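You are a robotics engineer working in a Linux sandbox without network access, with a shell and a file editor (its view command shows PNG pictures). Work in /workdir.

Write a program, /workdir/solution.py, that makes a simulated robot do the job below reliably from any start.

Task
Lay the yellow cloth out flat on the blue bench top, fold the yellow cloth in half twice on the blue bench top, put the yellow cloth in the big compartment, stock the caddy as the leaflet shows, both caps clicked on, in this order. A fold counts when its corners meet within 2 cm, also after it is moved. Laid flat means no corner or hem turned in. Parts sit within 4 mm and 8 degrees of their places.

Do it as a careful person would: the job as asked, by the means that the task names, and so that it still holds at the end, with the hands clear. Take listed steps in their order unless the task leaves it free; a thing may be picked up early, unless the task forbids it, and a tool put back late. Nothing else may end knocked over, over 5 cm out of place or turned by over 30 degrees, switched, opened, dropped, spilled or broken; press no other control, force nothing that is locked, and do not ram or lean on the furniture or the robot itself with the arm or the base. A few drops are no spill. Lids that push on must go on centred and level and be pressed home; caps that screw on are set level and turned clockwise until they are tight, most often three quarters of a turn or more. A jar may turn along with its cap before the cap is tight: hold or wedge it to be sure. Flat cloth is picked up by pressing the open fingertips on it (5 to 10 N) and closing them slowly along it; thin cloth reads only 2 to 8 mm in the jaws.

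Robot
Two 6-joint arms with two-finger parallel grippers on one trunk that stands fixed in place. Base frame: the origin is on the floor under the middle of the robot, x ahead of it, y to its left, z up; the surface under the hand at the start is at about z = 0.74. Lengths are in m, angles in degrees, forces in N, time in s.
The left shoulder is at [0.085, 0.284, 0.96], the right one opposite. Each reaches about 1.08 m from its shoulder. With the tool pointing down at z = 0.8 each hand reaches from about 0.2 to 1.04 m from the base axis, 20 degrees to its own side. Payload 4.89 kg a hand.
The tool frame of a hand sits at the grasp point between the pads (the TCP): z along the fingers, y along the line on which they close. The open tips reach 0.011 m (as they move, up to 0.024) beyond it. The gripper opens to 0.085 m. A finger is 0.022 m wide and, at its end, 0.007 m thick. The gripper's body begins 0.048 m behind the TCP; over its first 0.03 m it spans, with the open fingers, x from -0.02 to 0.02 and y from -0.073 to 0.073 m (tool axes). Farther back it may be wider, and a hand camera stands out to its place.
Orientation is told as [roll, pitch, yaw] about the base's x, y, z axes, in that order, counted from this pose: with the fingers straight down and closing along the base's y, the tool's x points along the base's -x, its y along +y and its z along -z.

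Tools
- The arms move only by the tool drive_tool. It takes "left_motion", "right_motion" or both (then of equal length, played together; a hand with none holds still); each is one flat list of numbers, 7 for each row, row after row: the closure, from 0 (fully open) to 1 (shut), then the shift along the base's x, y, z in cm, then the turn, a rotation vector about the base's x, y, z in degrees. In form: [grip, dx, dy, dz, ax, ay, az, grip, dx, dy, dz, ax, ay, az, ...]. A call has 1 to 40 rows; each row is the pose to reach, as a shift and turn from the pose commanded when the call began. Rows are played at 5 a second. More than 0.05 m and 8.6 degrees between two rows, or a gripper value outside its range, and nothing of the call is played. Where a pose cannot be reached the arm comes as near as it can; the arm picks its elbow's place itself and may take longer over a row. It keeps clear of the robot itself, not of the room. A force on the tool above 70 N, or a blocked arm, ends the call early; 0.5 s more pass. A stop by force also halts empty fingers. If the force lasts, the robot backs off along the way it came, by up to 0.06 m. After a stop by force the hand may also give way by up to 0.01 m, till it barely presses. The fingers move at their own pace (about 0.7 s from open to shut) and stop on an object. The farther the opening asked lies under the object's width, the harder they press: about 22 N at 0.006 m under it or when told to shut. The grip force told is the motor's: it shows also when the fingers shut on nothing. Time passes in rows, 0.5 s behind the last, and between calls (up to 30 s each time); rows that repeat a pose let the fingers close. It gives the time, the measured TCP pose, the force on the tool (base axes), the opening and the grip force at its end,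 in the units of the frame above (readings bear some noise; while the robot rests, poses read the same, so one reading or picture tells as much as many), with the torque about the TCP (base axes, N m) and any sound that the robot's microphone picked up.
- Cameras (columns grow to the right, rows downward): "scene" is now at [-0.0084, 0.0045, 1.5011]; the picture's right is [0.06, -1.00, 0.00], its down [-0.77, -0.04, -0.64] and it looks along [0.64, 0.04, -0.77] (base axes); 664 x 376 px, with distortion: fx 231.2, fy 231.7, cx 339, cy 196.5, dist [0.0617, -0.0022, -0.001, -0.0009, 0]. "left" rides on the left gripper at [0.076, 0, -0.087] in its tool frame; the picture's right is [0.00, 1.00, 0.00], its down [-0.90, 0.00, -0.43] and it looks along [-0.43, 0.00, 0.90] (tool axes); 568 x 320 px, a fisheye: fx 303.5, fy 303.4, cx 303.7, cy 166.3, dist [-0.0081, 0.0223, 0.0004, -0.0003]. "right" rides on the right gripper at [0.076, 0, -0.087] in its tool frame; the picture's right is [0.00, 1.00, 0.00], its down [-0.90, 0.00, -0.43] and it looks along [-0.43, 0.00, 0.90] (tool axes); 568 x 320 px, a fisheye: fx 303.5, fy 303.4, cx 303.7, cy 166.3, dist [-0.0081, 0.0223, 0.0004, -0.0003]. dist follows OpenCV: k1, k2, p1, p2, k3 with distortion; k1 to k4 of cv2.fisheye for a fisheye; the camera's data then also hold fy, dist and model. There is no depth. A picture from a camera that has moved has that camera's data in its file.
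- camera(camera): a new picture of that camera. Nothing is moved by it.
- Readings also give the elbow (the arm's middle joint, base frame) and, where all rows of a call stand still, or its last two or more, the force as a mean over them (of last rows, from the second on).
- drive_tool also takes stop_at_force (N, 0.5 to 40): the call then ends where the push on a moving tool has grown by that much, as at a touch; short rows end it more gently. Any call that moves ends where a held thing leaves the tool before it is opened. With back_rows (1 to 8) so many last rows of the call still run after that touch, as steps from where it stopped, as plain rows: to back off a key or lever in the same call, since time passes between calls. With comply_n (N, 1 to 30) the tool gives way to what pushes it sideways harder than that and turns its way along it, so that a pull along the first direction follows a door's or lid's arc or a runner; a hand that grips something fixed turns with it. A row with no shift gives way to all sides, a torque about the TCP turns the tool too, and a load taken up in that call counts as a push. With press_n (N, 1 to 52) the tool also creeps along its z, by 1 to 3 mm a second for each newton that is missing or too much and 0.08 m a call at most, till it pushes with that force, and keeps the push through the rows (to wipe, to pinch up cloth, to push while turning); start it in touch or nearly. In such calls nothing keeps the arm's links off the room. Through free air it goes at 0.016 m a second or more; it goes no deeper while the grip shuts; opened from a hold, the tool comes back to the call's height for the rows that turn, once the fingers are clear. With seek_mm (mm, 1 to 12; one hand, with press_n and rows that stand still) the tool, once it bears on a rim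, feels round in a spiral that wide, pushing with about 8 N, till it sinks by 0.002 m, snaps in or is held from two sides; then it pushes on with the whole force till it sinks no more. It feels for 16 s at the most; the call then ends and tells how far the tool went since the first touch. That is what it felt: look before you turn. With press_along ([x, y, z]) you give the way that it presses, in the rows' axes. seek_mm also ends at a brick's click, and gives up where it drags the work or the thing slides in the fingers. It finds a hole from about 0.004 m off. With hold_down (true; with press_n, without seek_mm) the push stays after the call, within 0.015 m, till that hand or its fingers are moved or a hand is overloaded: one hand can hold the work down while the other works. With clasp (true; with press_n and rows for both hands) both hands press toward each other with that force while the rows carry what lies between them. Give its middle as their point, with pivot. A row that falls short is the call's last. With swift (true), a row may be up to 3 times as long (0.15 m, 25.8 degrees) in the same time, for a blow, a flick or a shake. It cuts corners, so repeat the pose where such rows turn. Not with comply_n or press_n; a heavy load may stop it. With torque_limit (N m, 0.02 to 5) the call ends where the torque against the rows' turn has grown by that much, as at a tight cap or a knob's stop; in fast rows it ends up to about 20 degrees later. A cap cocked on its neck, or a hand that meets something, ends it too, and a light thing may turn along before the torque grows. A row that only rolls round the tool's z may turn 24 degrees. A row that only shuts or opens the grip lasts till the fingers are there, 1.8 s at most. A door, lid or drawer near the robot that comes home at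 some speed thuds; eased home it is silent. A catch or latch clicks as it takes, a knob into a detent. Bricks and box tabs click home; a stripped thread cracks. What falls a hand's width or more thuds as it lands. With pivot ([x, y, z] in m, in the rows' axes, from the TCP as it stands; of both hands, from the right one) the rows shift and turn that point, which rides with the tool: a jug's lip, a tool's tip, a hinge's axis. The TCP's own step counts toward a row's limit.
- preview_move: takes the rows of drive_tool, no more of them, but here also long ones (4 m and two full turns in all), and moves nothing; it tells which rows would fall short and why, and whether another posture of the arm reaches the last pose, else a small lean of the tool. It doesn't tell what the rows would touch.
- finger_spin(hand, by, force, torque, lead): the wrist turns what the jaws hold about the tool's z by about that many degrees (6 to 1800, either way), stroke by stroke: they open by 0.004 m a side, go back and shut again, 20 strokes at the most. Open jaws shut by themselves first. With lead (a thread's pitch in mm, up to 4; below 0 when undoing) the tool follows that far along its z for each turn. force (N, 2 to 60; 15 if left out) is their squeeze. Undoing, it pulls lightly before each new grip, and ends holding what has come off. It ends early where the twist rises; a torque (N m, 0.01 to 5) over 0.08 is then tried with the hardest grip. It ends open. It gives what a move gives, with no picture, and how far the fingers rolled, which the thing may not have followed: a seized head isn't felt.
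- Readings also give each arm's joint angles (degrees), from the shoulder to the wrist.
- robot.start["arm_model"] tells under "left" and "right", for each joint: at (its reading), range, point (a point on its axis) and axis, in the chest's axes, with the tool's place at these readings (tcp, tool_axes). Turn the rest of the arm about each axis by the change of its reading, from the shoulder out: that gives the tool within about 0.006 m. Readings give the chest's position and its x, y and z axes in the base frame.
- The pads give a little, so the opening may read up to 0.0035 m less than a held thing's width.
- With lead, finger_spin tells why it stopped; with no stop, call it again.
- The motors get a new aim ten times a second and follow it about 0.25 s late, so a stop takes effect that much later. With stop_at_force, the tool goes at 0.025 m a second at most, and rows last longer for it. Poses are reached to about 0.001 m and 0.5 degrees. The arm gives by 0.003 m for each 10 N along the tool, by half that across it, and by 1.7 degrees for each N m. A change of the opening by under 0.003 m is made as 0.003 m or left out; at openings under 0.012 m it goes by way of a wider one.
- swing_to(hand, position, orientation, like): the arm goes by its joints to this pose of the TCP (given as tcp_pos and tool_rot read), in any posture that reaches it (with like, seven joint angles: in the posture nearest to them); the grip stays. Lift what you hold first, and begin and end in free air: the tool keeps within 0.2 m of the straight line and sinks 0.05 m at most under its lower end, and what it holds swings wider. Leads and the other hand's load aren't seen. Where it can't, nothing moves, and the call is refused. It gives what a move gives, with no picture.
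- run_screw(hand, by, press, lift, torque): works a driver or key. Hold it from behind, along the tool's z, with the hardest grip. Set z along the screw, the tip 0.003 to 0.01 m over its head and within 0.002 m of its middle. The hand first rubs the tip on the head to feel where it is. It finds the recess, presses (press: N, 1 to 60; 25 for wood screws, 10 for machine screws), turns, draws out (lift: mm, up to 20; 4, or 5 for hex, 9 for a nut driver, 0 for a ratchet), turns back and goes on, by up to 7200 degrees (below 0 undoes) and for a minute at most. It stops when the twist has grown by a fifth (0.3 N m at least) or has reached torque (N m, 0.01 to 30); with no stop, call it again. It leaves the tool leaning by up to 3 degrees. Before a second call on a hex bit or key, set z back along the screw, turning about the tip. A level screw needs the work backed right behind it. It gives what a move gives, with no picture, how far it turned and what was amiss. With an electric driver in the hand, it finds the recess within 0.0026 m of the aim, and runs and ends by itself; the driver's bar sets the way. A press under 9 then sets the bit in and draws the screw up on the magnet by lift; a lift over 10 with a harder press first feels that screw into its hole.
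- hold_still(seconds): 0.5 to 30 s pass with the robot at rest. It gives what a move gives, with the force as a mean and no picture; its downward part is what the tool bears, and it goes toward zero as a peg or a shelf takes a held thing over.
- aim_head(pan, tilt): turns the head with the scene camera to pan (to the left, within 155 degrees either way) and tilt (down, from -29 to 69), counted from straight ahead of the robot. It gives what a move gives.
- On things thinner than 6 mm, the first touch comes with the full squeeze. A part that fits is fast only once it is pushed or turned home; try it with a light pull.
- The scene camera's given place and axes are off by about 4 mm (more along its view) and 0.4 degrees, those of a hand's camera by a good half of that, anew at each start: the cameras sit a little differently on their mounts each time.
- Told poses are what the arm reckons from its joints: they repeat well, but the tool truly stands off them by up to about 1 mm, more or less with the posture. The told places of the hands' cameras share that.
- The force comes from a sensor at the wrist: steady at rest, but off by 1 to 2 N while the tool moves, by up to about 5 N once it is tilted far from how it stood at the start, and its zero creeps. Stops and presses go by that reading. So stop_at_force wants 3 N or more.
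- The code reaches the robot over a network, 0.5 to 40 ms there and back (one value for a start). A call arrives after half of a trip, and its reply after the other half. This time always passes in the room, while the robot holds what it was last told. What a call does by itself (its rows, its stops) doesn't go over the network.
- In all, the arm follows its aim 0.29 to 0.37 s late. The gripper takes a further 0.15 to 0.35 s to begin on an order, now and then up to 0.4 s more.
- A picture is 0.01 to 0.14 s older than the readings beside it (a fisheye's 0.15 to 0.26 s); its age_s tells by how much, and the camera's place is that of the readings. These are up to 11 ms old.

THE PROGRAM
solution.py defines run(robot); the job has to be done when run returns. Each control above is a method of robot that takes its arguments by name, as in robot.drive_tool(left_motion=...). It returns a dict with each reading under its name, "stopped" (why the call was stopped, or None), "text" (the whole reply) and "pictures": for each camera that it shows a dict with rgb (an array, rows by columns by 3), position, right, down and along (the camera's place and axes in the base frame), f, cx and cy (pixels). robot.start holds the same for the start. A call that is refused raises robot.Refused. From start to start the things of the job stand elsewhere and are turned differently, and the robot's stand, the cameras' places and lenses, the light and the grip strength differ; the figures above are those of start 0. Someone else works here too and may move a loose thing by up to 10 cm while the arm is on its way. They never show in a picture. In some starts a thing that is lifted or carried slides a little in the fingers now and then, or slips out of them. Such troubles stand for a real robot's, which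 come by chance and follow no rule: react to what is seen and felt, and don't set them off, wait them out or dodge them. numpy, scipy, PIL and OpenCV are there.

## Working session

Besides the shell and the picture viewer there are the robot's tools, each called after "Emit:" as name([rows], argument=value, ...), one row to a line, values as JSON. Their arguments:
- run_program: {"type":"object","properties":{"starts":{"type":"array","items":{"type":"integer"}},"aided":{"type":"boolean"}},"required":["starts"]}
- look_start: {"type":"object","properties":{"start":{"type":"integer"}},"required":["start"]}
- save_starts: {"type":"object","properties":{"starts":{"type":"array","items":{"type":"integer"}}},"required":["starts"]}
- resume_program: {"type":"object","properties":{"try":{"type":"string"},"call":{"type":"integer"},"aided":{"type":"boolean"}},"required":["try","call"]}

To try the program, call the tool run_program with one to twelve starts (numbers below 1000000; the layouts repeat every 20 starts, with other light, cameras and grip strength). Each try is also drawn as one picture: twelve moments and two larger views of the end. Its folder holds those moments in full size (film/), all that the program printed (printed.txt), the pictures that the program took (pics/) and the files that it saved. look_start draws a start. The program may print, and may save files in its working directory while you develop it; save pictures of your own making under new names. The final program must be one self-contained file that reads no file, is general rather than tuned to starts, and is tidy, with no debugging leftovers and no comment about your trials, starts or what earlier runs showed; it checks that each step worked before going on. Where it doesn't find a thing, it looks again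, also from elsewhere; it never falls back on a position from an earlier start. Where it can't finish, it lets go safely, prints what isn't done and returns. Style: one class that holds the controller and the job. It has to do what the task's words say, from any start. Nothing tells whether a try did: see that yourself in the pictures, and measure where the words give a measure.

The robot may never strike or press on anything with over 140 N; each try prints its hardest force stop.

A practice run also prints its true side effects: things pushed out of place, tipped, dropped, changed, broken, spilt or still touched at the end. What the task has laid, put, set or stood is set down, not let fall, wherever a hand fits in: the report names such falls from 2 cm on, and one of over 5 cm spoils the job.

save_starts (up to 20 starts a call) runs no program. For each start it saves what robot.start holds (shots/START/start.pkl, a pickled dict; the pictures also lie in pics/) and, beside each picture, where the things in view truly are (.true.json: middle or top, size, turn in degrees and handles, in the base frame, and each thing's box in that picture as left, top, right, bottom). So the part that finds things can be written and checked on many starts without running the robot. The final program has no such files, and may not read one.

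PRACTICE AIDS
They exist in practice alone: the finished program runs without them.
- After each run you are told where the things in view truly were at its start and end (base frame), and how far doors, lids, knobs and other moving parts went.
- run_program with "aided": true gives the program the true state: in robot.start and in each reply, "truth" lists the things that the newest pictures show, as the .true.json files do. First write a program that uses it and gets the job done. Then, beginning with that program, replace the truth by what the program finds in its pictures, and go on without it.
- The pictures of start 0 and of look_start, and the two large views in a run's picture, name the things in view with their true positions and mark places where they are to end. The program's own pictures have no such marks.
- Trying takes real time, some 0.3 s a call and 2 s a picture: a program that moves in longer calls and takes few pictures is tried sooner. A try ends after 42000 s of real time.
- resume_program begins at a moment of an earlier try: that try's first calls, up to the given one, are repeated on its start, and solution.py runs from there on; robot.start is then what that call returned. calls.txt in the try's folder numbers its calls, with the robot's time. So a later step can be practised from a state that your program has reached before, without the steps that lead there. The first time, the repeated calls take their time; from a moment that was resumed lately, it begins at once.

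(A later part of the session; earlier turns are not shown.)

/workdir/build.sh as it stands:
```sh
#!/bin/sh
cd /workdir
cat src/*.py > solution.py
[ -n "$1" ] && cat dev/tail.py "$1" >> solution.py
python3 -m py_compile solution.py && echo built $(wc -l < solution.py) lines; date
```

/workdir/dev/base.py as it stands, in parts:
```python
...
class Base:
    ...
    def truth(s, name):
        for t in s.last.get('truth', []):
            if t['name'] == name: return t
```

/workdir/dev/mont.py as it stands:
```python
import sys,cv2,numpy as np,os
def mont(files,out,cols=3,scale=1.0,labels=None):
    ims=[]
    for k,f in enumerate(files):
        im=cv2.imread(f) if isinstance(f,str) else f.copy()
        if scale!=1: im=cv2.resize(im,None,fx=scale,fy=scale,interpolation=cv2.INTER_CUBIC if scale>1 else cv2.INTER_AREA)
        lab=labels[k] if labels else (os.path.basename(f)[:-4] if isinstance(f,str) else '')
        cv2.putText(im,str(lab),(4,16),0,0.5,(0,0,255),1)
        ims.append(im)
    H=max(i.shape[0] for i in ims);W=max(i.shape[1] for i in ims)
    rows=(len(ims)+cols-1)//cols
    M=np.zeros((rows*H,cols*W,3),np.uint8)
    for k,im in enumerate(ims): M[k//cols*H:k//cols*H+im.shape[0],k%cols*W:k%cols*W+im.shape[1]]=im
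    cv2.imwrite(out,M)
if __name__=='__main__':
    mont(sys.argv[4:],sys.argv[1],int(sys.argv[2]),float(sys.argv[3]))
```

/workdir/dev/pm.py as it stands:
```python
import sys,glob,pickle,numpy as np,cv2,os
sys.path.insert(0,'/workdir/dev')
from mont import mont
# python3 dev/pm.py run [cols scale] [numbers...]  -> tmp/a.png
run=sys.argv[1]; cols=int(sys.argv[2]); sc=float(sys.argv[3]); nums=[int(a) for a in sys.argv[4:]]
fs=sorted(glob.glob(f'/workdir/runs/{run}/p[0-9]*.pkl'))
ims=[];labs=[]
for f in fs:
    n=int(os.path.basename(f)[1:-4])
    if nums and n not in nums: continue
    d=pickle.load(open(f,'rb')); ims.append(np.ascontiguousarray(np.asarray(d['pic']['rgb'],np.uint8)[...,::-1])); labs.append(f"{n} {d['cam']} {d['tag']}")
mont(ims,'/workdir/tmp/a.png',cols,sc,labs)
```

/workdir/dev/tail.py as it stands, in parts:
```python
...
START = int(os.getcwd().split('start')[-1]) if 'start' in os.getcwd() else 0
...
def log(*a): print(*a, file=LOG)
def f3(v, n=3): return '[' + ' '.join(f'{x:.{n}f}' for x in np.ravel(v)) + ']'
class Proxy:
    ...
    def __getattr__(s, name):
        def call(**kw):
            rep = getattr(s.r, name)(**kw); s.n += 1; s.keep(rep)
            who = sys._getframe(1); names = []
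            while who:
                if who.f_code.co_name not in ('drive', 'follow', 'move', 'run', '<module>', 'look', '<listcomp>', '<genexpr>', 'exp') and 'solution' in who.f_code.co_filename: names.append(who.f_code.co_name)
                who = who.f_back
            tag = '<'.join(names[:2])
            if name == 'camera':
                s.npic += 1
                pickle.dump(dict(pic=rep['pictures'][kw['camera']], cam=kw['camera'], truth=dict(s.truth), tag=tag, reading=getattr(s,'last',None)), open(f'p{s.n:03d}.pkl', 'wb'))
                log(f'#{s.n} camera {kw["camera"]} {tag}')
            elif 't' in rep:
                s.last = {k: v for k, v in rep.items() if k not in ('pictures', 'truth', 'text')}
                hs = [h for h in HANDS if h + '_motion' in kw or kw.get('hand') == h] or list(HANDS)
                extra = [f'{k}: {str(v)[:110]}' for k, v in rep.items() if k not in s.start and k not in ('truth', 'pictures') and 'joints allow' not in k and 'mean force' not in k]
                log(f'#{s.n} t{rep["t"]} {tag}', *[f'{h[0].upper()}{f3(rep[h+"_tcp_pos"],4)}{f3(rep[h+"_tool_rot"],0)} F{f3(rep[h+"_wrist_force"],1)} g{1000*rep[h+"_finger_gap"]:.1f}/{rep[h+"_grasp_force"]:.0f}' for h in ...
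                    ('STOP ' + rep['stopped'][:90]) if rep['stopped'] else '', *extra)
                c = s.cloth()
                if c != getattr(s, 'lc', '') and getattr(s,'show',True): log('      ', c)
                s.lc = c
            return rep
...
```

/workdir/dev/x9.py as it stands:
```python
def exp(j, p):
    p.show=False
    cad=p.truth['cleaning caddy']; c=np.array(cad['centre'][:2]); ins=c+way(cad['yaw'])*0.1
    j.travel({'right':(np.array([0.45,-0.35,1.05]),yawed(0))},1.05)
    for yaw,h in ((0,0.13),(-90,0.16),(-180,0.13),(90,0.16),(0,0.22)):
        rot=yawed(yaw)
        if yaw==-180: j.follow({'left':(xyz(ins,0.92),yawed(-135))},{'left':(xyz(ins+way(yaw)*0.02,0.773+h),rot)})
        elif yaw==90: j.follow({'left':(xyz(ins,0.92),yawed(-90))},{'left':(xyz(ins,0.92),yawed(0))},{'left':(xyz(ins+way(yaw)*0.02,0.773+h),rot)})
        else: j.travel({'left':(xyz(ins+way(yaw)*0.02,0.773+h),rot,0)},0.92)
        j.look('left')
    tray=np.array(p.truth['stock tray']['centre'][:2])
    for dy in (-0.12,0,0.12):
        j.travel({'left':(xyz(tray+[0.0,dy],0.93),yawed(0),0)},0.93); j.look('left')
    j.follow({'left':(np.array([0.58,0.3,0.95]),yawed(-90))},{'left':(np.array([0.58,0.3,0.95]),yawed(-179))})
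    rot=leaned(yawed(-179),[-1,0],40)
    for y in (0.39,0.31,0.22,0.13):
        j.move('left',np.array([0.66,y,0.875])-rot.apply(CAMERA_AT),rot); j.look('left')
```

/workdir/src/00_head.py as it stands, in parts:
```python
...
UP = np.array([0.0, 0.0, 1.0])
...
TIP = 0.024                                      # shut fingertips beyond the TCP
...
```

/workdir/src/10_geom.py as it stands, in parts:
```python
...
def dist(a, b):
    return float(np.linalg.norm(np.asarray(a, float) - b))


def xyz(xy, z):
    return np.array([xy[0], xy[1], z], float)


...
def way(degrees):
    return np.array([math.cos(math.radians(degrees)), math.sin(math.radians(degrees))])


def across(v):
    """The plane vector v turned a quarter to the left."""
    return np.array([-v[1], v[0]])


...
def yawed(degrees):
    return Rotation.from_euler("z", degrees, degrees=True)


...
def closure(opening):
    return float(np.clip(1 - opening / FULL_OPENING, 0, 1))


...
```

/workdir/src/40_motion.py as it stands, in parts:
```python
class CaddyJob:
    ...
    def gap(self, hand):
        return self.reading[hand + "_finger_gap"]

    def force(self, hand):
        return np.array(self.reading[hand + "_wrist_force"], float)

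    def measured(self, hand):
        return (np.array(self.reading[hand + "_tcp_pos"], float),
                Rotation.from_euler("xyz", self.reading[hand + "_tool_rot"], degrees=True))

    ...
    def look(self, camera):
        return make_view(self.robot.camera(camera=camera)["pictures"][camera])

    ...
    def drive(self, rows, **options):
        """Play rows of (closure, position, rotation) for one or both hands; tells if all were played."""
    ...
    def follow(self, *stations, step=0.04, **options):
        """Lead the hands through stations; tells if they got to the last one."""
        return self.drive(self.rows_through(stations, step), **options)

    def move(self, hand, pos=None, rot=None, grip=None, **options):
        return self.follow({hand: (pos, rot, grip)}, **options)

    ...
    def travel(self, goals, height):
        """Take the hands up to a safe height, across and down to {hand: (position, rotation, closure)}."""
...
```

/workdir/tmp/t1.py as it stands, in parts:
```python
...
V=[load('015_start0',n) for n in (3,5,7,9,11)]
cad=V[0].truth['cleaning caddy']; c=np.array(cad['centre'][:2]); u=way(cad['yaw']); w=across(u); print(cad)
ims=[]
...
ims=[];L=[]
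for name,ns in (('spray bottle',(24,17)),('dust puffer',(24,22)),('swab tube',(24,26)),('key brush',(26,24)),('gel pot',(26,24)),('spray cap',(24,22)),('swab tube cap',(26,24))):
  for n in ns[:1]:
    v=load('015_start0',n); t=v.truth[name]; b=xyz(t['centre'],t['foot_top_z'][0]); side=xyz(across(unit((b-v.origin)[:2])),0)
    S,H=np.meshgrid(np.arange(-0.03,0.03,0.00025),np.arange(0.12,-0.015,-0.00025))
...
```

View /workdir/tmp/a.png

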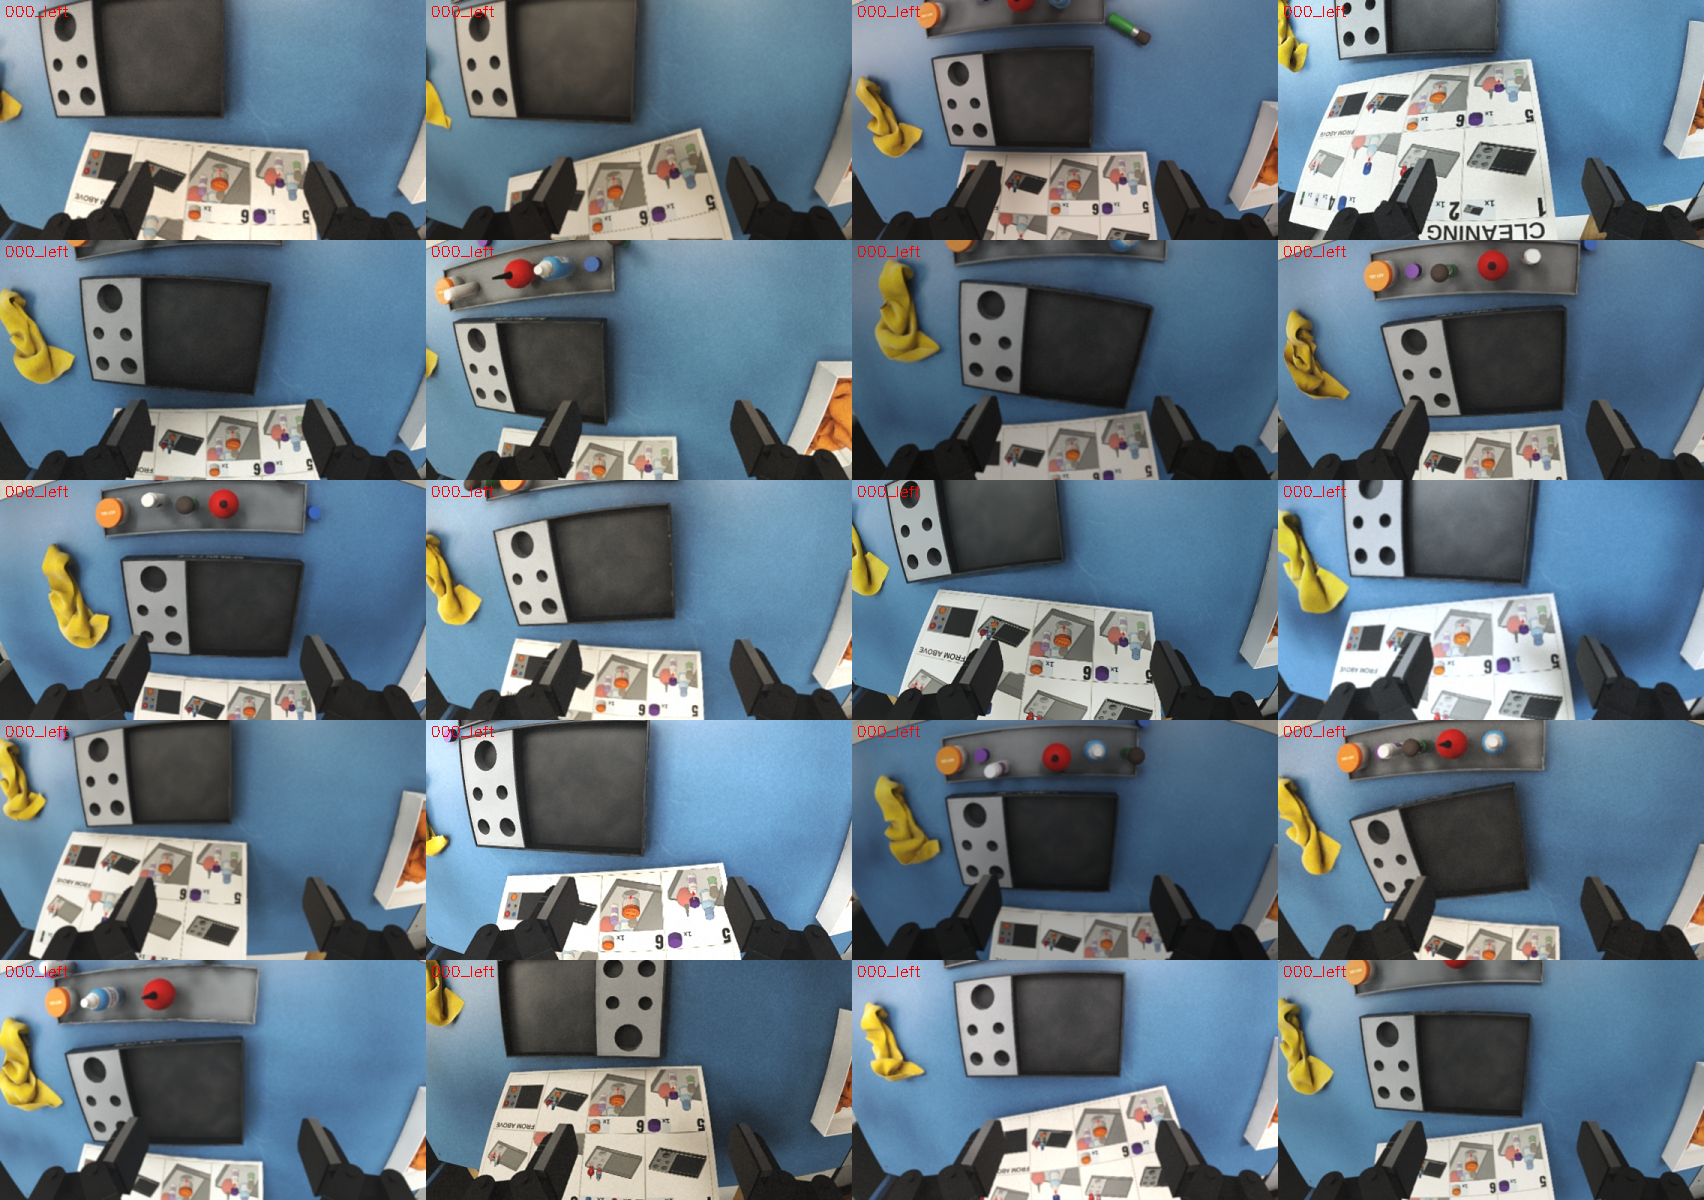

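```bash
cd /workdir; cat > dev/x10.py <<'E'
def tip_reach(g): return 0.0245-(0.057-math.sqrt(0.057**2-(g/2-0.0055)**2))
P={ 'dust puffer':dict(prof=[(0,14),(26,14),(36,19),(50,22.5),(64,19),(77,5),(112,2)],tips=44.5,w=45,hole=(129,60)),
    'spray bottle':dict(prof=[(0,16),(70,16),(77,12),(83,11.5),(90,9),(100,6)],tips=44,w=32,hole=(73,60)),
    'spray cap':dict(prof=[(0,11),(24,11)],tips=7,w=22,on='spray bottle',seat=82),
    'swab tube':dict(prof=[(0,11),(71,11),(79,9.7)],tips=42,w=22,hole=(129,0)),
    'key brush':dict(prof=[(0,10.7),(60,10.7),(76,13),(83,11)],tips=31,w=23,hole=(73,0)),
    'swab tube cap':dict(prof=[(0,12),(16,12)],tips=4,w=24,on='swab tube',seat=69),
    'gel pot':dict(prof=[(0,24),(30,25),(44,25)],tips=29,w=50,hole=(101,-62))}
def cloud(p,skip):
    pts=[]
    for n,d in P.items():
        if n in skip or n not in p.truth: continue
        t=p.truth[n]; h=np.linspace(0,d['prof'][-1][0],12); r=np.interp(h,*zip(*d['prof']))
        for a in range(0,360,20): pts+=[xyz(t['centre'][:2]+way(a)*rr/1000,t['foot_top_z'][0]+hh/1000) for hh,rr in zip(h,r)]
    for n in ('stock tray','cleaning caddy'):
        t=p.truth[n]; u=way(t['yaw']); a,b=t['size'][0]/2,t['size'][1]/2
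        for s in np.linspace(-1,1,70):
            for q in (u*a*s+across(u)*b,u*a*s-across(u)*b,u*a+across(u)*b*s,-u*a+across(u)*b*s): pts.append(xyz(t['centre'][:2]+q,t['foot_top_z'][1]))
    return np.array(pts)
def clearance(pts,tip,rot,g):
    x,y,t=rot.inv().apply(pts-tip).T; x=-x; y=np.abs(y); best=1
    for x0,x1,y0,y1,t0 in ((-.011,.011,0,g/2+.008,0),(-.011,.011,0,g/2+.016,.005),(-.02,.02,0,g/2+.028,.035),(-.02,.02,0,min(g/2+.045,.073),.048),(-.02,.02,0,.073,.062),(-.045,.045,0,.073,.098),(.04,.105,0,.03,.085)):
        best=min(best,np.sqrt(np.maximum(np.maximum(x0-x,x-x1),0)**2+np.maximum(y-y1,0)**2+np.maximum(t0-t,0)**2).min())
    return best
def best_yaw(pts,tip,g,yaws):
    return max(((min(clearance(pts,tip,yawed(y),g),0.016)-abs(y)*2e-5,y) for y in yaws))
def st(p,n):
    t=p.truth[n]; return f"{n}: {f3(np.array(t['centre'])*1000,0)} z{t['foot_top_z']} tilt {t['tilt']} yaw {t['yaw']}"
def exp(j, p):
    p.show=False; H='left'
    j.travel({'right':(np.array([0.45,-0.35,1.05]),yawed(0)),'left':(np.array([0.58,0.2,1.08]),yawed(0))},1.06); j.look(H)
    cad=p.truth['cleaning caddy']; ins=np.array(cad['centre'][:2])+way(cad['yaw'])*0.1
    for yaw,h in ((0,0.2),(-80,0.15),(80,0.15)):
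        j.travel({H:(xyz(ins-way(yaw)*0.01,0.773+h),yawed(yaw),0)},0.92); j.look(H)
    tray=np.array(p.truth['stock tray']['centre'][:2])
    for dx,dy in ((0,-0.17),(-0.04,-0.06),(0,0.06),(-0.04,0.17)):
        j.travel({H:(xyz(tray+[dx-0.01,dy],0.96),yawed(0),0)},0.93); j.look(H)
    for n,d in P.items():
      for attempt in range(2):
        t=p.truth[n]
        if t['tilt']>10: log('RES lying',st(p,n)); break
        w=d['w']/1000; g=w+0.014; hgt=d['prof'][-1][0]/1000
        tip=xyz(t['centre'],t['foot_top_z'][0]+d['tips']/1000); c,yaw=best_yaw(cloud(p,[n]),tip,g,range(-90,91,10))
        j.travel({H:(xyz(tip,max(t['foot_top_z'][0]+hgt+0.045,0.89)),yawed(yaw),closure(g))},0.90); j.look(H)
        t2=p.truth[n]
        if dist(t2['centre'],t['centre'])>0.002: log('RES moved',st(p,n)); continue
        ok=j.follow({H:(xyz(tip,t['foot_top_z'][0]+hgt+TIP+0.005),)}) and j.follow({H:(tip+tip_reach(w)*UP,)},step=0.005,stop_at_force=8)
        j.move(H,grip=closure(w-0.006)); j.look(H); log('RES grasp',n,'clear %.0f'%(c*1000),yaw,ok,j.gap(H),j.reading[H+'_grasp_force'],st(p,n))
        below=d['tips']/1000+tip_reach(w)
        j.follow({H:(j.pos[H]+0.02*UP,)},step=0.01)
        cad=p.truth['cleaning caddy']; u=way(cad['yaw'])
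        if 'hole' in d: at=np.array(cad['centre'][:2])+(u*d['hole'][0]+across(u)*d['hole'][1])/1000; rim=0.773; seat=0.748
        else: b=p.truth[d['on']]; at=np.array(b['centre'][:2]); rim=b['foot_top_z'][1]; seat=b['foot_top_z'][0]+d['seat']/1000
        c,yaw=best_yaw(cloud(p,[n,d.get('on')]),xyz(at,seat+d['tips']/1000),g,range(-100,101,10))
        ok=j.travel({H:(xyz(at,rim+below+0.02),yawed(yaw))},0.875+below); j.look(H)
        log('RES carried',ok,'clear %.0f'%(c*1000),yaw,j.gap(H),'off',f3((np.array(p.truth[n]['centre'])-j.measured(H)[0]+(below-hgt/2)*UP)*1000,0),p.truth[n]['tilt'])
        if j.gap(H)<w-0.005 or not ok: log('RES lost',st(p,n)); j.move(H,grip=closure(g)); j.move(H,j.pos[H]+0.05*UP); j.look(H); j.look('scene'); log('RES now',st(p,n)); continue
        j.move(H,xyz(at,rim+below+0.004))
        j.follow({H:(xyz(at,seat+below-0.002),)},step=0.003,stop_at_force=6); log('RES down',f3((j.measured(H)[0][2]-below-seat)*1000,1),f3(j.force(H),1))
        if 'on' in d or j.measured(H)[0][2]-below-seat>0.004:
            j.drive({H:[(j.grip[H],j.pos[H],j.rot[H])]*5},press_n=50 if 'on' in d else 12,seek_mm=4)
            log('RES seek',f3((j.measured(H)[0][2]-below-seat)*1000,1),f3(j.force(H),1),j.reading['text'][-420:].replace('\n',' | ') if START<2 else '',st(p,n))
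        j.move(H,grip=closure(g)); j.move(H,xyz(j.pos[H],max(seat+hgt+0.05,0.9)),step=0.02); j.look(H)
        log('RES placed',st(p,n)); break
    j.travel({H:(xyz(ins,0.98),yawed(0),0)},0.95); j.look(H)
    j.travel({H:(xyz(ins+[0,0.1],0.95),yawed(-80),0)},0.95); j.look(H)
E
./build.sh dev/x10.py
```

```text
built 615 lines
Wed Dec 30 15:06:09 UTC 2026
```

Emit:
run_program(starts=[0,5], aided=true)

```text
start 0: the program ran to its end; ended at 208 s after 133 calls; force stops 0; side effects: none; picture: runs/016_start0/film.png
truly, at the start (base frame, m): yellow cloth middle [0.639, -0.17, 0.762], its own corners [[0.54, -0.207, 0.741], [0.647, -0.199, 0.741], [0.723, -0.066, 0.741], [0.604, -0.197, 0.79]], 19% lying open; blue bench top top [0.78, 0.32, 0.74], turned -90.0 degrees; big compartment top [0.646, 0.291, 0.748], turned -91.0 degrees; cleaning caddy middle [0.645, 0.232, 0.756], turned -91.0 degrees; spray bottle middle [0.468, 0.353, 0.794], turned -90.0 degrees; dust puffer middle [0.468, 0.292, 0.8], turned -90.0 degrees; gel pot middle [0.468, 0.104, 0.766], turned -90.0 degrees; key brush middle [0.41, 0.153, 0.781], turned -115.0 degrees; swab tube middle [0.481, 0.238, 0.783], turned 47.0 degrees; spray cap middle [0.447, 0.406, 0.756], turned -69.0 degrees; swab tube cap middle [0.468, 0.157, 0.752], turned -90.0 degrees; caddy leaflet middle [0.9, 0.328, 0.873], turned -95.0 degrees; stock tray middle [0.468, 0.25, 0.746], turned -90.0 degrees
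truly, at the end (base frame, m): yellow cloth middle [0.639, -0.17, 0.762], its own corners [[0.54, -0.207, 0.741], [0.647, -0.199, 0.741], [0.723, -0.066, 0.741], [0.604, -0.197, 0.79]], 19% lying open; blue bench top top [0.78, 0.32, 0.74], turned -90.0 degrees; big compartment top [0.646, 0.291, 0.748], turned -91.0 degrees; cleaning caddy middle [0.645, 0.232, 0.756], turned -91.0 degrees; spray bottle middle [0.704, 0.159, 0.798], turned -17.0 degrees; dust puffer middle [0.703, 0.102, 0.804], turned -30.0 degrees; gel pot middle [0.581, 0.132, 0.77], turned -90.0 degrees; key brush middle [0.644, 0.159, 0.789], turned -75.0 degrees; swab tube middle [0.643, 0.104, 0.787], turned 48.0 degrees; spray cap middle [0.704, 0.158, 0.841], turned -30.0 degrees; swab tube cap middle [0.643, 0.104, 0.827], turned 129.0 degrees; stock tray middle [0.468, 0.241, 0.746], turned -90.0 degrees; caddy leaflet middle [0.9, 0.328, 0.873], turned -95.0 degrees

start 5: the program ran to its end; ended at 199 s after 120 calls; force stops 0; side effects: none; picture: runs/016_start5/film.png
truly, at the start (base frame, m): yellow cloth middle [0.621, -0.146, 0.76], its own corners [[0.523, -0.205, 0.741], [0.627, -0.16, 0.741], [0.678, -0.029, 0.741], [0.611, -0.205, 0.743]], 24% lying open; blue bench top top [0.83, 0.32, 0.74], turned -90.0 degrees; big compartment top [0.712, 0.312, 0.748], turned -94.0 degrees; cleaning caddy middle [0.708, 0.254, 0.756], turned -94.0 degrees; spray bottle middle [0.532, 0.358, 0.794], turned -90.0 degrees; dust puffer middle [0.532, 0.297, 0.8], turned -90.0 degrees; gel pot middle [0.534, 0.109, 0.766], turned -90.0 degrees; key brush middle [0.498, 0.45, 0.781], turned -171.0 degrees; swab tube middle [0.541, 0.164, 0.783], turned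 41.0 degrees; spray cap middle [0.531, 0.405, 0.756], turned -90.0 degrees; swab tube cap middle [0.458, 0.2, 0.748], turned 14.0 degrees; stock tray middle [0.533, 0.255, 0.746], turned -90.0 degrees; caddy leaflet middle [0.969, 0.332, 0.873], turned -90.0 degrees
truly, at the end (base frame, m): yellow cloth middle [0.621, -0.146, 0.76], its own corners [[0.523, -0.205, 0.741], [0.627, -0.16, 0.741], [0.678, -0.029, 0.741], [0.611, -0.205, 0.743]], 24% lying open; blue bench top top [0.83, 0.32, 0.74], turned -90.0 degrees; big compartment top [0.712, 0.312, 0.748], turned -94.0 degrees; cleaning caddy middle [0.708, 0.254, 0.756], turned -94.0 degrees; spray bottle middle [0.763, 0.177, 0.798], turned -26.0 degrees; dust puffer middle [0.759, 0.121, 0.804], turned -150.0 degrees; gel pot middle [0.638, 0.158, 0.77], turned -89.0 degrees; key brush middle [0.703, 0.181, 0.789], turned 139.0 degrees; swab tube middle [0.699, 0.126, 0.787], turned -24.0 degrees; spray cap middle [0.762, 0.177, 0.841], turned -139.0 degrees; swab tube cap middle [0.699, 0.126, 0.827], turned -36.0 degrees; stock tray middle [0.532, 0.255, 0.746], turned -90.0 degrees; caddy leaflet middle [0.969, 0.332, 0.873], turned -90.0 degrees
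```

```bash
cd /workdir; grep -hE "RES|Trace|sound|Error" runs/016_start0/log.txt | cut -c1-560;  grep -hE "RES|Trace|Error" runs/016_start5/log.txt | cut -c1-130
```

```text
RES grasp dust puffer clear 15 -60 True 0.0415 5.9 dust puffer: [468 292 800] z[0.744, 0.856] tilt 0 yaw -90.0
RES carried True clear 16 0 0.0415 off [0 1 -1] 0
RES down [0.5] [0.7 -0.2 1.4]
RES placed dust puffer: [703 102 804] z[0.748, 0.86] tilt 0 yaw -30.0
RES grasp spray bottle clear 16 0 True 0.0313 14.3 spray bottle: [468 354 794] z[0.744, 0.844] tilt 0 yaw -90.0
RES carried True clear 15 70 0.0313 off [0 -0 -1] 0
RES down [0.5] [1.1 0.3 -0.2]
RES placed spray bottle: [704 158 798] z[0.748, 0.848] tilt 0 yaw -20.0
RES grasp spray cap clear 0 0 True 0.0164 0.5 spray cap: [477 369 756] z[0.744, 0.768] tilt 0 yaw -73.0
RES carried True clear 15 40 0.0164 off [-227 211 -123] 0
RES lost spray cap: [477 369 756] z[0.744, 0.768] tilt 0 yaw -73.0
RES now spray cap: [477 369 756] z[0.744, 0.768] tilt 0 yaw -73.0
RES grasp spray cap clear 16 0 True 0.0217 21.4 spray cap: [477 369 756] z[0.744, 0.768] tilt 0 yaw -73.0
RES carried True clear 15 40 0.0217 off [1 1 0] 0
RES down [-0.7] [-0.2 0.7 3.0]
RES seek [-0.9] [0.9 1.2 6.6] ight_finger_gap: 0.0853 | right_grasp_force: 0.1 | right_joint angles: [-9.6, -15.2, 0.0, 116.6, 101.5, 90.0, -9.6] | right_elbow: [-0.0481, -0.3948, 1.3699] | left joints allow a turn about the tool's z of: [220.0, -120.0] | the left tool went since the first touch: [-0.0002, -0.0005, 0.0] | chest position: [-0.0002, -0.0, 0.9599] | chest axes: [[1.0, 0.0, 0.0002], [0.0, 1.0, 0.0], [-0.0002, 0.0, 1.0]] | head pan, tilt: [3.4, 50.0] spray cap: [704 158 841] z[0.829, 0.853] tilt 0 yaw -34.0
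RES placed spray cap: [704 158 841] z[0.829, 0.853] tilt 0 yaw -30.0
RES grasp swab tube clear 16 0 True 0.0211 21.4 swab tube: [481 229 784] z[0.744, 0.823] tilt 0 yaw 47.0
RES carried True clear 16 0 0.0211 off [1 -0 -1] 0
RES down [0.6] [-0.4 1.0 4.6]
RES placed swab tube: [643 103 787] z[0.748, 0.827] tilt 0 yaw 47.0
RES grasp key brush clear 16 0 True 0.0229 20.9 key brush: [410 153 782] z[0.74, 0.823] tilt 0 yaw -115.0
RES carried True clear 4 40 0.0229 off [-0 -1 -0] 0
RES down [0.0] [0.6 0.9 2.9]
RES placed key brush: [644 159 789] z[0.748, 0.831] tilt 0 yaw -75.0
RES grasp swab tube cap clear 7 90 True 0.0245 21.1 swab tube cap: [468 148 752] z[0.744, 0.76] tilt 0 yaw -90.0
RES carried True clear 15 -50 0.0245 off [0 0 -1] 0
RES down [2.6] [0.8 0.0 1.0]
RES seek [2.2] [-0.4 0.8 8.8] ight_finger_gap: 0.0853 | right_grasp_force: 0.1 | right_joint angles: [-9.6, -15.2, 0.0, 116.6, 101.5, 90.0, -9.6] | right_elbow: [-0.048, -0.3949, 1.37] | left joints allow a turn about the tool's z of: [140.0, -200.0] | the left tool went since the first touch: [0.0005, -0.0005, -0.0002] | chest position: [-0.0003, -0.0, 0.9599] | chest axes: [[1.0, 0.0, 0.0002], [0.0, 1.0, 0.0], [-0.0002, 0.0, 1.0]] | head pan, tilt: [3.4, 50.0] swab tube cap: [644 102 827] z[0.819, 0.835] tilt 1 yaw 129.0
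RES placed swab tube cap: [643 104 827] z[0.819, 0.835] tilt 0 yaw 129.0
RES grasp gel pot clear 16 0 True 0.0499 20.8 gel pot: [468 95 766] z[0.744, 0.788] tilt 0 yaw -90.0
RES carried True clear 14 0 0.0499 off [1 -0 -1] 0
RES down [0.4] [1.2 -0.2 0.7]
RES placed gel pot: [581 132 770] z[0.748, 0.792] tilt 0 yaw -90.0
RES grasp dust puffer clear 15 60 True 0.0411 7.9 dust puffer: [532 298 800] z[0.744, 0.856] tilt 0 yaw -90.0
RES carried True clear 16 0 0.0416 off [1 -0 0] 0
RES down [-0.1] [-1.2 0.5 5.0]
RES placed dust puffer: [759 121 804] z[0.748, 0.86] tilt 0 yaw -150.0
RES grasp spray bottle clear 16 0 True 0.0317 13.1 spray bottle: [532 360 794] z[0.744, 0.844] tilt 0 yaw -89.0
RES carried True clear 15 60 0.0317 off [-0 -1 0] 0
RES down [0.3] [-0.3 -0.1 3.6]
RES placed spray bottle: [763 177 798] z[0.748, 0.848] tilt 0 yaw -30.0
RES grasp spray cap clear 9 90 True 0.0224 18.9 spray cap: [531 406 756] z[0.744, 0.768] tilt 0 yaw -90.0
RES carried True clear 15 40 0.0224 off [-1 -1 -0] 0
RES down [-0.5] [1.0 0.4 2.4]
RES seek [-2.0] [0.6 0.5 7.8]  spray cap: [763 177 841] z[0.829, 0.853] tilt 0 yaw -140.0
RES placed spray cap: [762 177 841] z[0.829, 0.853] tilt 0 yaw -139.0
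RES grasp swab tube clear 15 70 True 0.022 18.7 swab tube: [540 164 783] z[0.744, 0.823] tilt 0 yaw 41.0
RES carried True clear 16 0 0.022 off [-1 1 0] 0
RES down [-0.3] [0.3 -0.1 0.5]
RES placed swab tube: [699 126 787] z[0.748, 0.827] tilt 0 yaw -29.0
RES grasp key brush clear 16 0 True 0.0224 19.0 key brush: [498 450 782] z[0.74, 0.823] tilt 0 yaw -171.0
RES carried True clear 6 -50 0.0224 off [-0 1 1] 0
RES down [-0.6] [0.2 0.0 2.6]
RES placed key brush: [703 181 789] z[0.748, 0.831] tilt 0 yaw 139.0
RES grasp swab tube cap clear 16 0 True 0.0235 19.2 swab tube cap: [458 200 748] z[0.74, 0.756] tilt 0 yaw 14.0
RES carried True clear 15 -50 0.0235 off [-0 -0 -0] 0
RES down [2.5] [0.1 0.1 1.8]
RES seek [2.1] [-0.5 0.4 9.1]  swab tube cap: [701 124 827] z[0.819, 0.835] tilt 2 yaw -36.0
RES placed swab tube cap: [699 126 827] z[0.819, 0.835] tilt 0 yaw -36.0
RES grasp gel pot clear 16 0 True 0.0499 18.2 gel pot: [534 111 766] z[0.744, 0.788] tilt 0 yaw -89.0
RES carried True clear 14 0 0.0499 off [-0 0 -0] 0
RES down [-0.1] [0.6 -0.5 2.3]
RES placed gel pot: [638 158 770] z[0.748, 0.792] tilt 0 yaw -89.0
```

```bash
cd /workdir; grep -v RES runs/016_start0/log.txt | sed -n '44,76p' | cut -c1-330; grep -ihE "click|sound|heard" runs/016_start*/log.txt | cut -c1-250
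```

```text
#44 camera left 
#45 t66.5 travel L[0.4464 0.4055 0.8903][0 0 0] F[0.7 0.0 0.5] g36.3/0 
#46 camera left 
#47 t67.8  L[0.4472 0.4058 0.7968][0 0 0] F[1.4 0.0 -0.3] g36.3/0 
#48 t69.4  L[0.4468 0.4062 0.7752][0 0 0] F[0.4 -0.3 0.8] g36.3/0 
#49 t70.6  L[0.4470 0.4062 0.7759][0 0 0] F[0.4 1.3 3.2] g16.4/0 
#50 camera left 
#51 t71.8  L[0.4470 0.4061 0.7950][0 0 0] F[0.7 -0.2 -0.5] g16.4/0 
#52 t75.2 travel L[0.7036 0.1579 0.8985][0 0 40] F[0.2 0.6 -0.1] g16.4/0 
#53 camera left 
#54 t76.4  L[0.7037 0.1575 0.8990][0 0 40] F[0.3 0.1 -0.1] g36.3/0 
#55 t77.4  L[0.7033 0.1577 0.9491][-0 0 40] F[0.0 0.5 -1.3] g36.3/0 
#56 camera left 
#57 camera scene 
#58 t80.0 travel L[0.4759 0.3686 0.8902][0 0 0] F[0.0 -0.5 0.6] g36.3/0 
#59 camera left 
#60 t81.3  L[0.4772 0.3689 0.7968][0 0 0] F[0.3 0.0 0.4] g36.3/0 
#61 t82.9  L[0.4768 0.3691 0.7752][0 0 0] F[1.1 0.3 -0.1] g36.3/0 
#62 t84.9  L[0.4768 0.3691 0.7752][0 0 0] F[1.2 0.6 0.1] g21.7/21 
#63 camera left 
#64 t86.1  L[0.4772 0.3691 0.7954][0 0 0] F[0.2 0.1 -0.9] g21.7/22 
#65 t89.1 travel L[0.7039 0.1575 0.8988][-0 0 40] F[0.2 0.3 -0.4] g21.7/21 
#66 camera left 
#67 t89.9  L[0.7036 0.1579 0.8829][-0 0 40] F[0.9 0.4 -0.2] g21.7/22 
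#68 t92.3  L[0.7038 0.1575 0.8605][-0 0 40] F[-0.2 0.7 3.0] g21.7/21 
#69 t109.3  L[0.7037 0.1571 0.8603][0 -0 40] F[0.9 1.2 6.6] g21.7/21  the left tool went since the first touch: [-0.0002, -0.0005, 0.0]
#70 t111.0  L[0.7036 0.1572 0.8604][0 0 40] F[1.1 0.2 -0.1] g36.0/0 
#71 t112.2  L[0.7034 0.1568 0.9000][0 0 40] F[0.1 0.5 -0.5] g36.0/0 
#72 camera left 
#73 t114.5 travel L[0.4802 0.2291 0.8905][-0 0 0] F[-0.3 0.8 0.5] g36.0/0 
#74 camera left 
#75 t115.4  L[0.4808 0.2288 0.8528][-0 0 0] F[0.0 0.1 -0.1] g36.0/0 
#76 t117.8  L[0.4805 0.2287 0.8108][-0 0 0] F[-0.4 0.6 0.1] g36.0/0 
```

```bash
cd /workdir; python3 dev/pm.py 016_start0 4 0.8 44 46 50 59 63 66 72 74 79 82 131 133
```

```text
(no output)
```

View /workdir/tmp/a.png

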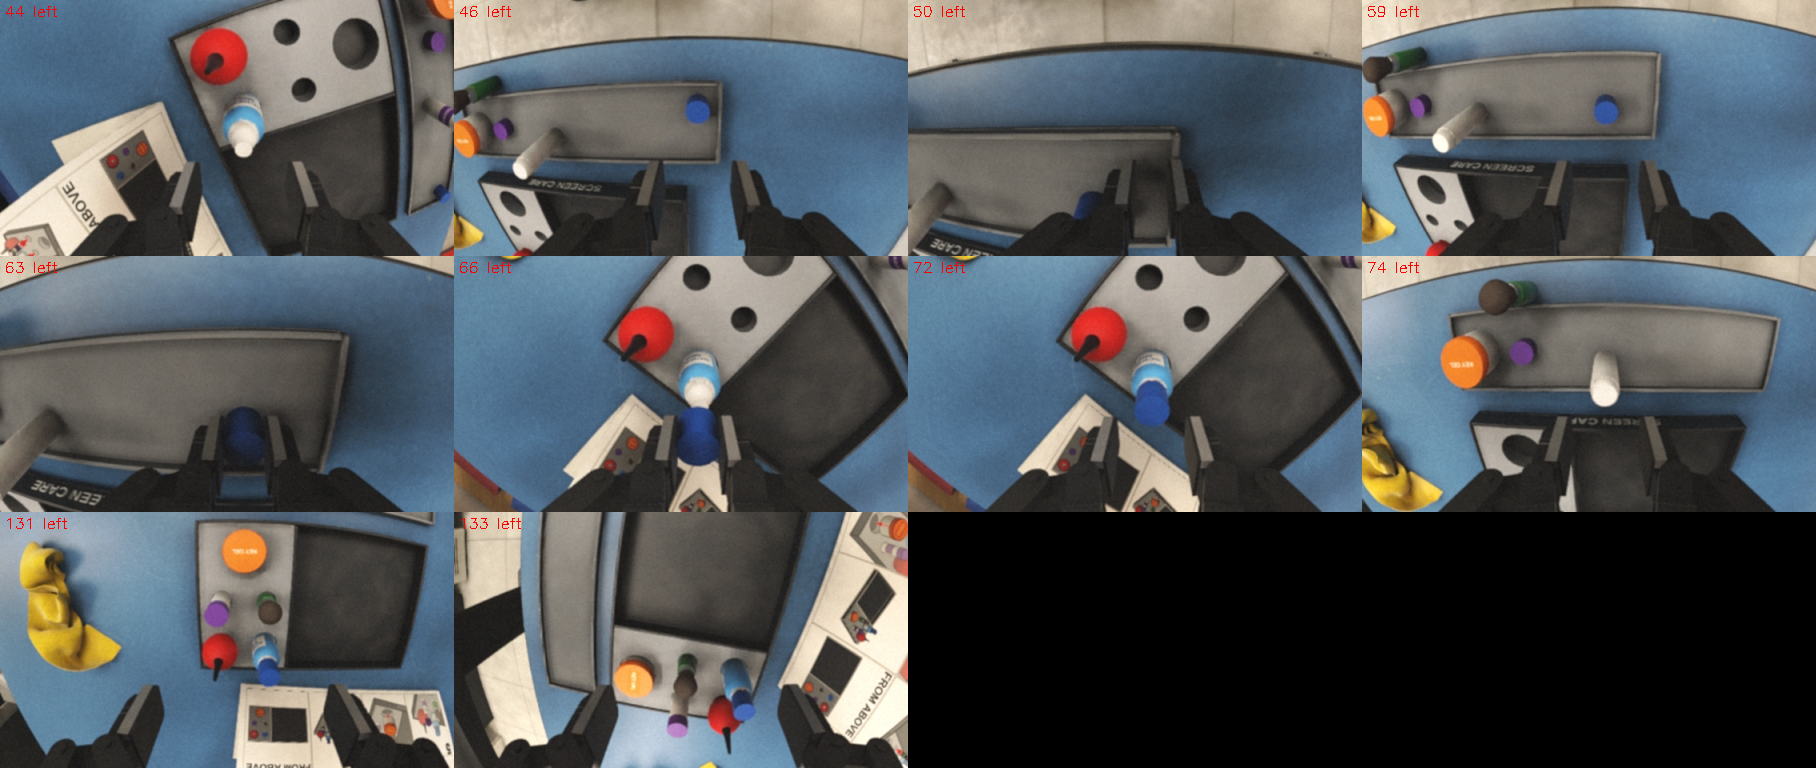

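```bash
cd /workdir
cat > dev/x11.py <<'E'
def exp(j, p):
    H='left'; j.grip[H]=closure(0.016); base=set(p.start)
    def show(tag):
        t=p.truth['spray cap']; log('RES',tag,j.measured(H)[0][2],f3(j.force(H),1),t['foot_top_z'],{k:v for k,v in j.reading.items() if k not in base and k!='truth'},[l for l in j.reading['text'].split('\n') if ':' not in l or 'sound' in l or 'heard' in l][:3])
    j.look(H)
    for n in (15,30,50):
        j.drive({H:[(j.grip[H],j.pos[H],j.rot[H])]*8},press_n=n); show(f'press {n}')
    j.move(H,j.pos[H]+0.018*UP,step=0.004,stop_at_force=25); show('up'); log('RES',p.truth['spray bottle']['foot_top_z'])
    j.move(H,j.pos[H]+0.01*UP); show('up'); log('RES',p.truth['spray bottle']['foot_top_z'])
E
./build.sh dev/x11.py
```

```text
built 558 lines
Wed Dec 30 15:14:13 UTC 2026
```

Emit:
resume_program(try="runs/016_start0", call=68, aided=true)

```text
start 0: the program ran to its end; ended at 101 s after 6 calls; force stops 0; side effects: care bottle is still touched; care cap is still touched; picture: runs/017_start0/film.png
truly, at the start (base frame, m): yellow cloth middle [0.639, -0.17, 0.762], its own corners [[0.54, -0.207, 0.741], [0.647, -0.199, 0.741], [0.723, -0.066, 0.741], [0.604, -0.197, 0.79]], 19% lying open; blue bench top top [0.78, 0.32, 0.74], turned -90.0 degrees; big compartment top [0.646, 0.291, 0.748], turned -91.0 degrees; cleaning caddy middle [0.645, 0.232, 0.756], turned -91.0 degrees; spray bottle middle [0.468, 0.353, 0.794], turned -90.0 degrees; dust puffer middle [0.468, 0.292, 0.8], turned -90.0 degrees; gel pot middle [0.468, 0.104, 0.766], turned -90.0 degrees; key brush middle [0.41, 0.153, 0.781], turned -115.0 degrees; swab tube middle [0.481, 0.238, 0.783], turned 47.0 degrees; spray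 cap middle [0.447, 0.406, 0.756], turned -69.0 degrees; swab tube cap middle [0.468, 0.157, 0.752], turned -90.0 degrees; caddy leaflet middle [0.9, 0.328, 0.873], turned -95.0 degrees; stock tray middle [0.468, 0.25, 0.746], turned -90.0 degrees
truly, at the end (base frame, m): yellow cloth middle [0.639, -0.17, 0.762], its own corners [[0.54, -0.207, 0.741], [0.647, -0.199, 0.741], [0.723, -0.066, 0.741], [0.604, -0.197, 0.79]], 19% lying open; blue bench top top [0.78, 0.32, 0.74], turned -90.0 degrees; big compartment top [0.646, 0.291, 0.748], turned -91.0 degrees; cleaning caddy middle [0.645, 0.232, 0.756], turned -91.0 degrees; spray bottle middle [0.704, 0.158, 0.8], turned -21.0 degrees; dust puffer middle [0.703, 0.102, 0.804], turned -30.0 degrees; gel pot middle [0.468, 0.095, 0.766], turned -90.0 degrees; key brush middle [0.41, 0.153, 0.781], turned -115.0 degrees; swab tube middle [0.481, 0.229, 0.783], turned 47.0 degrees; spray cap middle [0.704, 0.158, 0.842], turned -35.0 degrees; swab tube cap middle [0.468, 0.148, 0.752], turned -90.0 degrees; caddy leaflet middle [0.9, 0.328, 0.873], turned -95.0 degrees; stock tray middle [0.468, 0.241, 0.746], turned -90.0 degrees
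```

```bash
cd /workdir; cut -c1-330 runs/017_start0/log.txt
```

```text
#1 camera left 
#2 t94.6  L[0.7044 0.1575 0.8602][-0 0 40] F[-1.6 1.0 14.6] g21.7/21 
       cloth [540 -207 1][647 -199 1][723 -66 1][604 -197 50] open 0.19 top 73
RES press 15 0.8602 [-1.6 1.0 14.6] [0.829, 0.853] {'left_mean force': [-1.54, 1.06, 13.34], 'right_mean force': [0.15, -0.66, -0.19]} []
#3 t96.8  L[0.7049 0.1576 0.8506][-0 -0 40] F[-3.0 2.2 28.4] g21.7/21  heard: snap
RES press 30 0.8506 [-3.0 2.2 28.4] [0.828, 0.852] {'left_mean force': [-2.05, 1.74, 23.43], 'right_mean force': [0.16, -0.66, -0.2], 'heard': 'snap'} ['heard: snap']
#4 t99.0  L[0.7056 0.1576 0.8455][-0 -0 40] F[-6.2 3.6 49.2] g22.0/22 
RES press 50 0.8455 [-6.2 3.6 49.2] [0.827, 0.852] {'left_mean force': [-5.66, 3.07, 44.36], 'right_mean force': [0.15, -0.46, -0.36]} []
#5 t100.6  L[0.7050 0.1576 0.8458][-0 -0 40] F[-0.3 1.8 14.7] g22.3/21 
RES up 0.8458 [-0.3 1.8 14.7] [0.828, 0.852] {} []
RES [0.748, 0.848]
#6 t101.4  L[0.7037 0.1578 0.8485][-0 0 40] F[0.1 0.4 -0.8] g22.0/23 
RES up 0.8485 [0.1 0.4 -0.8] [0.83, 0.854] {} []
RES [0.75, 0.85]
wall 24
```

```bash
cd /workdir
python3 - <<'E'
s=open('dev/x10.py').read()
a=s.index("    for n,d in P.items():\n      for attempt")
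s=s[:a]+'''    def scan():
        for dx,dy in ((0,-0.17),(0.1,-0.06),(0,0.06),(0.1,0.17)):
            j.travel({H:(xyz(tray+[dx-0.01,dy],0.98),yawed(0),0)},0.95); j.look(H)
    def off(n,below,hgt): return f3((np.array(p.truth[n]['centre'])-j.measured(H)[0]+(below-hgt/2)*UP)*1000,0)+f" tilt {p.truth[n]['tilt']}"
    for n,d in P.items():
      for attempt in range(3):
        t=p.truth[n]
        if t['tilt']>10 or t['foot_top_z'][0]<0.7 or ('on' in d and d['on'] not in done): log('RES skip',st(p,n)); break
        w=d['w']/1000; g=w+0.011; hgt=d['prof'][-1][0]/1000; tips=d['tips']/1000+(0.003 if n=='spray cap' else 0)
        tip=xyz(t['centre'],t['foot_top_z'][0]+tips); c,yaw=best_yaw(cloud(p,[n]),tip,g,range(-90,91,10))
        j.travel({H:(xyz(tip,t['foot_top_z'][0]+hgt+TIP+0.012),yawed(yaw),closure(g))},0.90); j.look(H)
        t2=p.truth[n]
        if dist(t2['centre'],t['centre'])>0.002: log('RES moved early',st(p,n),t['centre']); continue
        ok=j.follow({H:(tip+tip_reach(w)*UP,)},step=0.005,stop_at_force=8); j.look(H)
        if dist(p.truth[n]['centre'],t['centre'])>0.002: log('RES moved late',st(p,n),t['centre']); j.move(H,xyz(tip,0.9)); continue
        j.move(H,grip=closure(w-0.006)); log('res grasp',n,'clear %.0f'%(c*1000),yaw,ok,j.gap(H),j.reading[H+'_grasp_force'],st(p,n))
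        below=tips+tip_reach(w)
        ok=j.follow({H:(j.pos[H]+0.02*UP,)},step=0.01)
        cad=p.truth['cleaning caddy']; u=way(cad['yaw'])
        if 'hole' in d: at=np.array(cad['centre'][:2])+(u*d['hole'][0]+across(u)*d['hole'][1])/1000; rim=0.773; seat=0.748
        else: b=p.truth[d['on']]; at=np.array(b['centre'][:2]); rim=b['foot_top_z'][1]; seat=b['foot_top_z'][0]+(0.081 if n=='spray cap' else 0.071)
        c2,yaw=best_yaw(cloud(p,[n,d.get('on')]),xyz(at,seat+tips),g,range(-100,101,10))
        ok=ok and j.travel({H:(xyz(at,rim+below+0.02),yawed(yaw))},0.872+below); j.look(H)
        e=np.array(p.truth[n]['centre'])-j.measured(H)[0]+(below-hgt/2)*UP
        log('RES' if np.abs(e).max()>0.0019 or p.truth[n]['tilt']>1 or min(c,c2)<0.003 else 'res','carried',n,ok,'clear %.0f %.0f'%(c*1000,c2*1000),yaw,j.gap(H),'off',off(n,below,hgt))
        if j.gap(H)<w-0.005 or not ok:
            j.move(H,grip=closure(g)); j.move(H,xyz(j.pos[H],0.97)); scan(); log('RES lost',st(p,n)); continue
        j.move(H,xyz(at,rim+below+0.004-min(e[2],0)))
        j.follow({H:(xyz(at,seat+below-0.002),)},step=0.003,stop_at_force=6); high=p.truth[n]['foot_top_z'][0]-seat
        if high>0.004:
            log('RES down high',n,f3(high*1000,1),f3(j.force(H),1),off(n,below,hgt))
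            j.drive({H:[(j.grip[H],j.pos[H],j.rot[H])]*5},press_n=10,seek_mm=5)
            log('RES seek',f3(j.force(H),1),st(p,n),off(n,below,hgt))
        j.move(H,grip=closure(g)); j.move(H,xyz(j.pos[H],seat+hgt+TIP+0.015),step=0.02); j.look(H)
        if 'on' in d:
            j.move(H,grip=1.0); j.move(H,xyz(at,seat+hgt+TIP+0.003))
            j.drive({H:[(1.0,j.pos[H],j.rot[H])]*4},press_n=10); z0=j.measured(H)[0][2]; heard=[j.reading.get('heard')]
            for f in (20,35,52):
                j.drive({H:[(1.0,j.pos[H],j.rot[H])]*6},press_n=f); heard.append(j.reading.get('heard'))
            log('RES cap',n,heard,z0,j.measured(H)[0][2],f3(j.force(H),0),p.truth[n]['foot_top_z'],p.truth[n]['tilt'])
            j.move(H,j.pos[H]+0.03*UP,step=0.015)
        t=p.truth[n]; done.add(n)
        log('RES' if dist(t['centre'][:2],at)>0.0025 or abs(t['foot_top_z'][0]-seat)>0.0021 or t['tilt']>3 else 'res','placed',st(p,n)); break
    j.travel({H:(xyz(ins,0.98),yawed(0),0)},0.95); j.look(H)
    j.travel({H:(xyz(ins+[0,0.1],0.95),yawed(-80),0)},0.95); j.look(H)
'''
s=s.replace("p.show=False; H='left'","p.show=False; H='left'; done=set()")
open('dev/x12.py','w').write(s)
E
./build.sh dev/x12.py
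```

```text
built 631 lines
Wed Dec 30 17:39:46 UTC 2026
```

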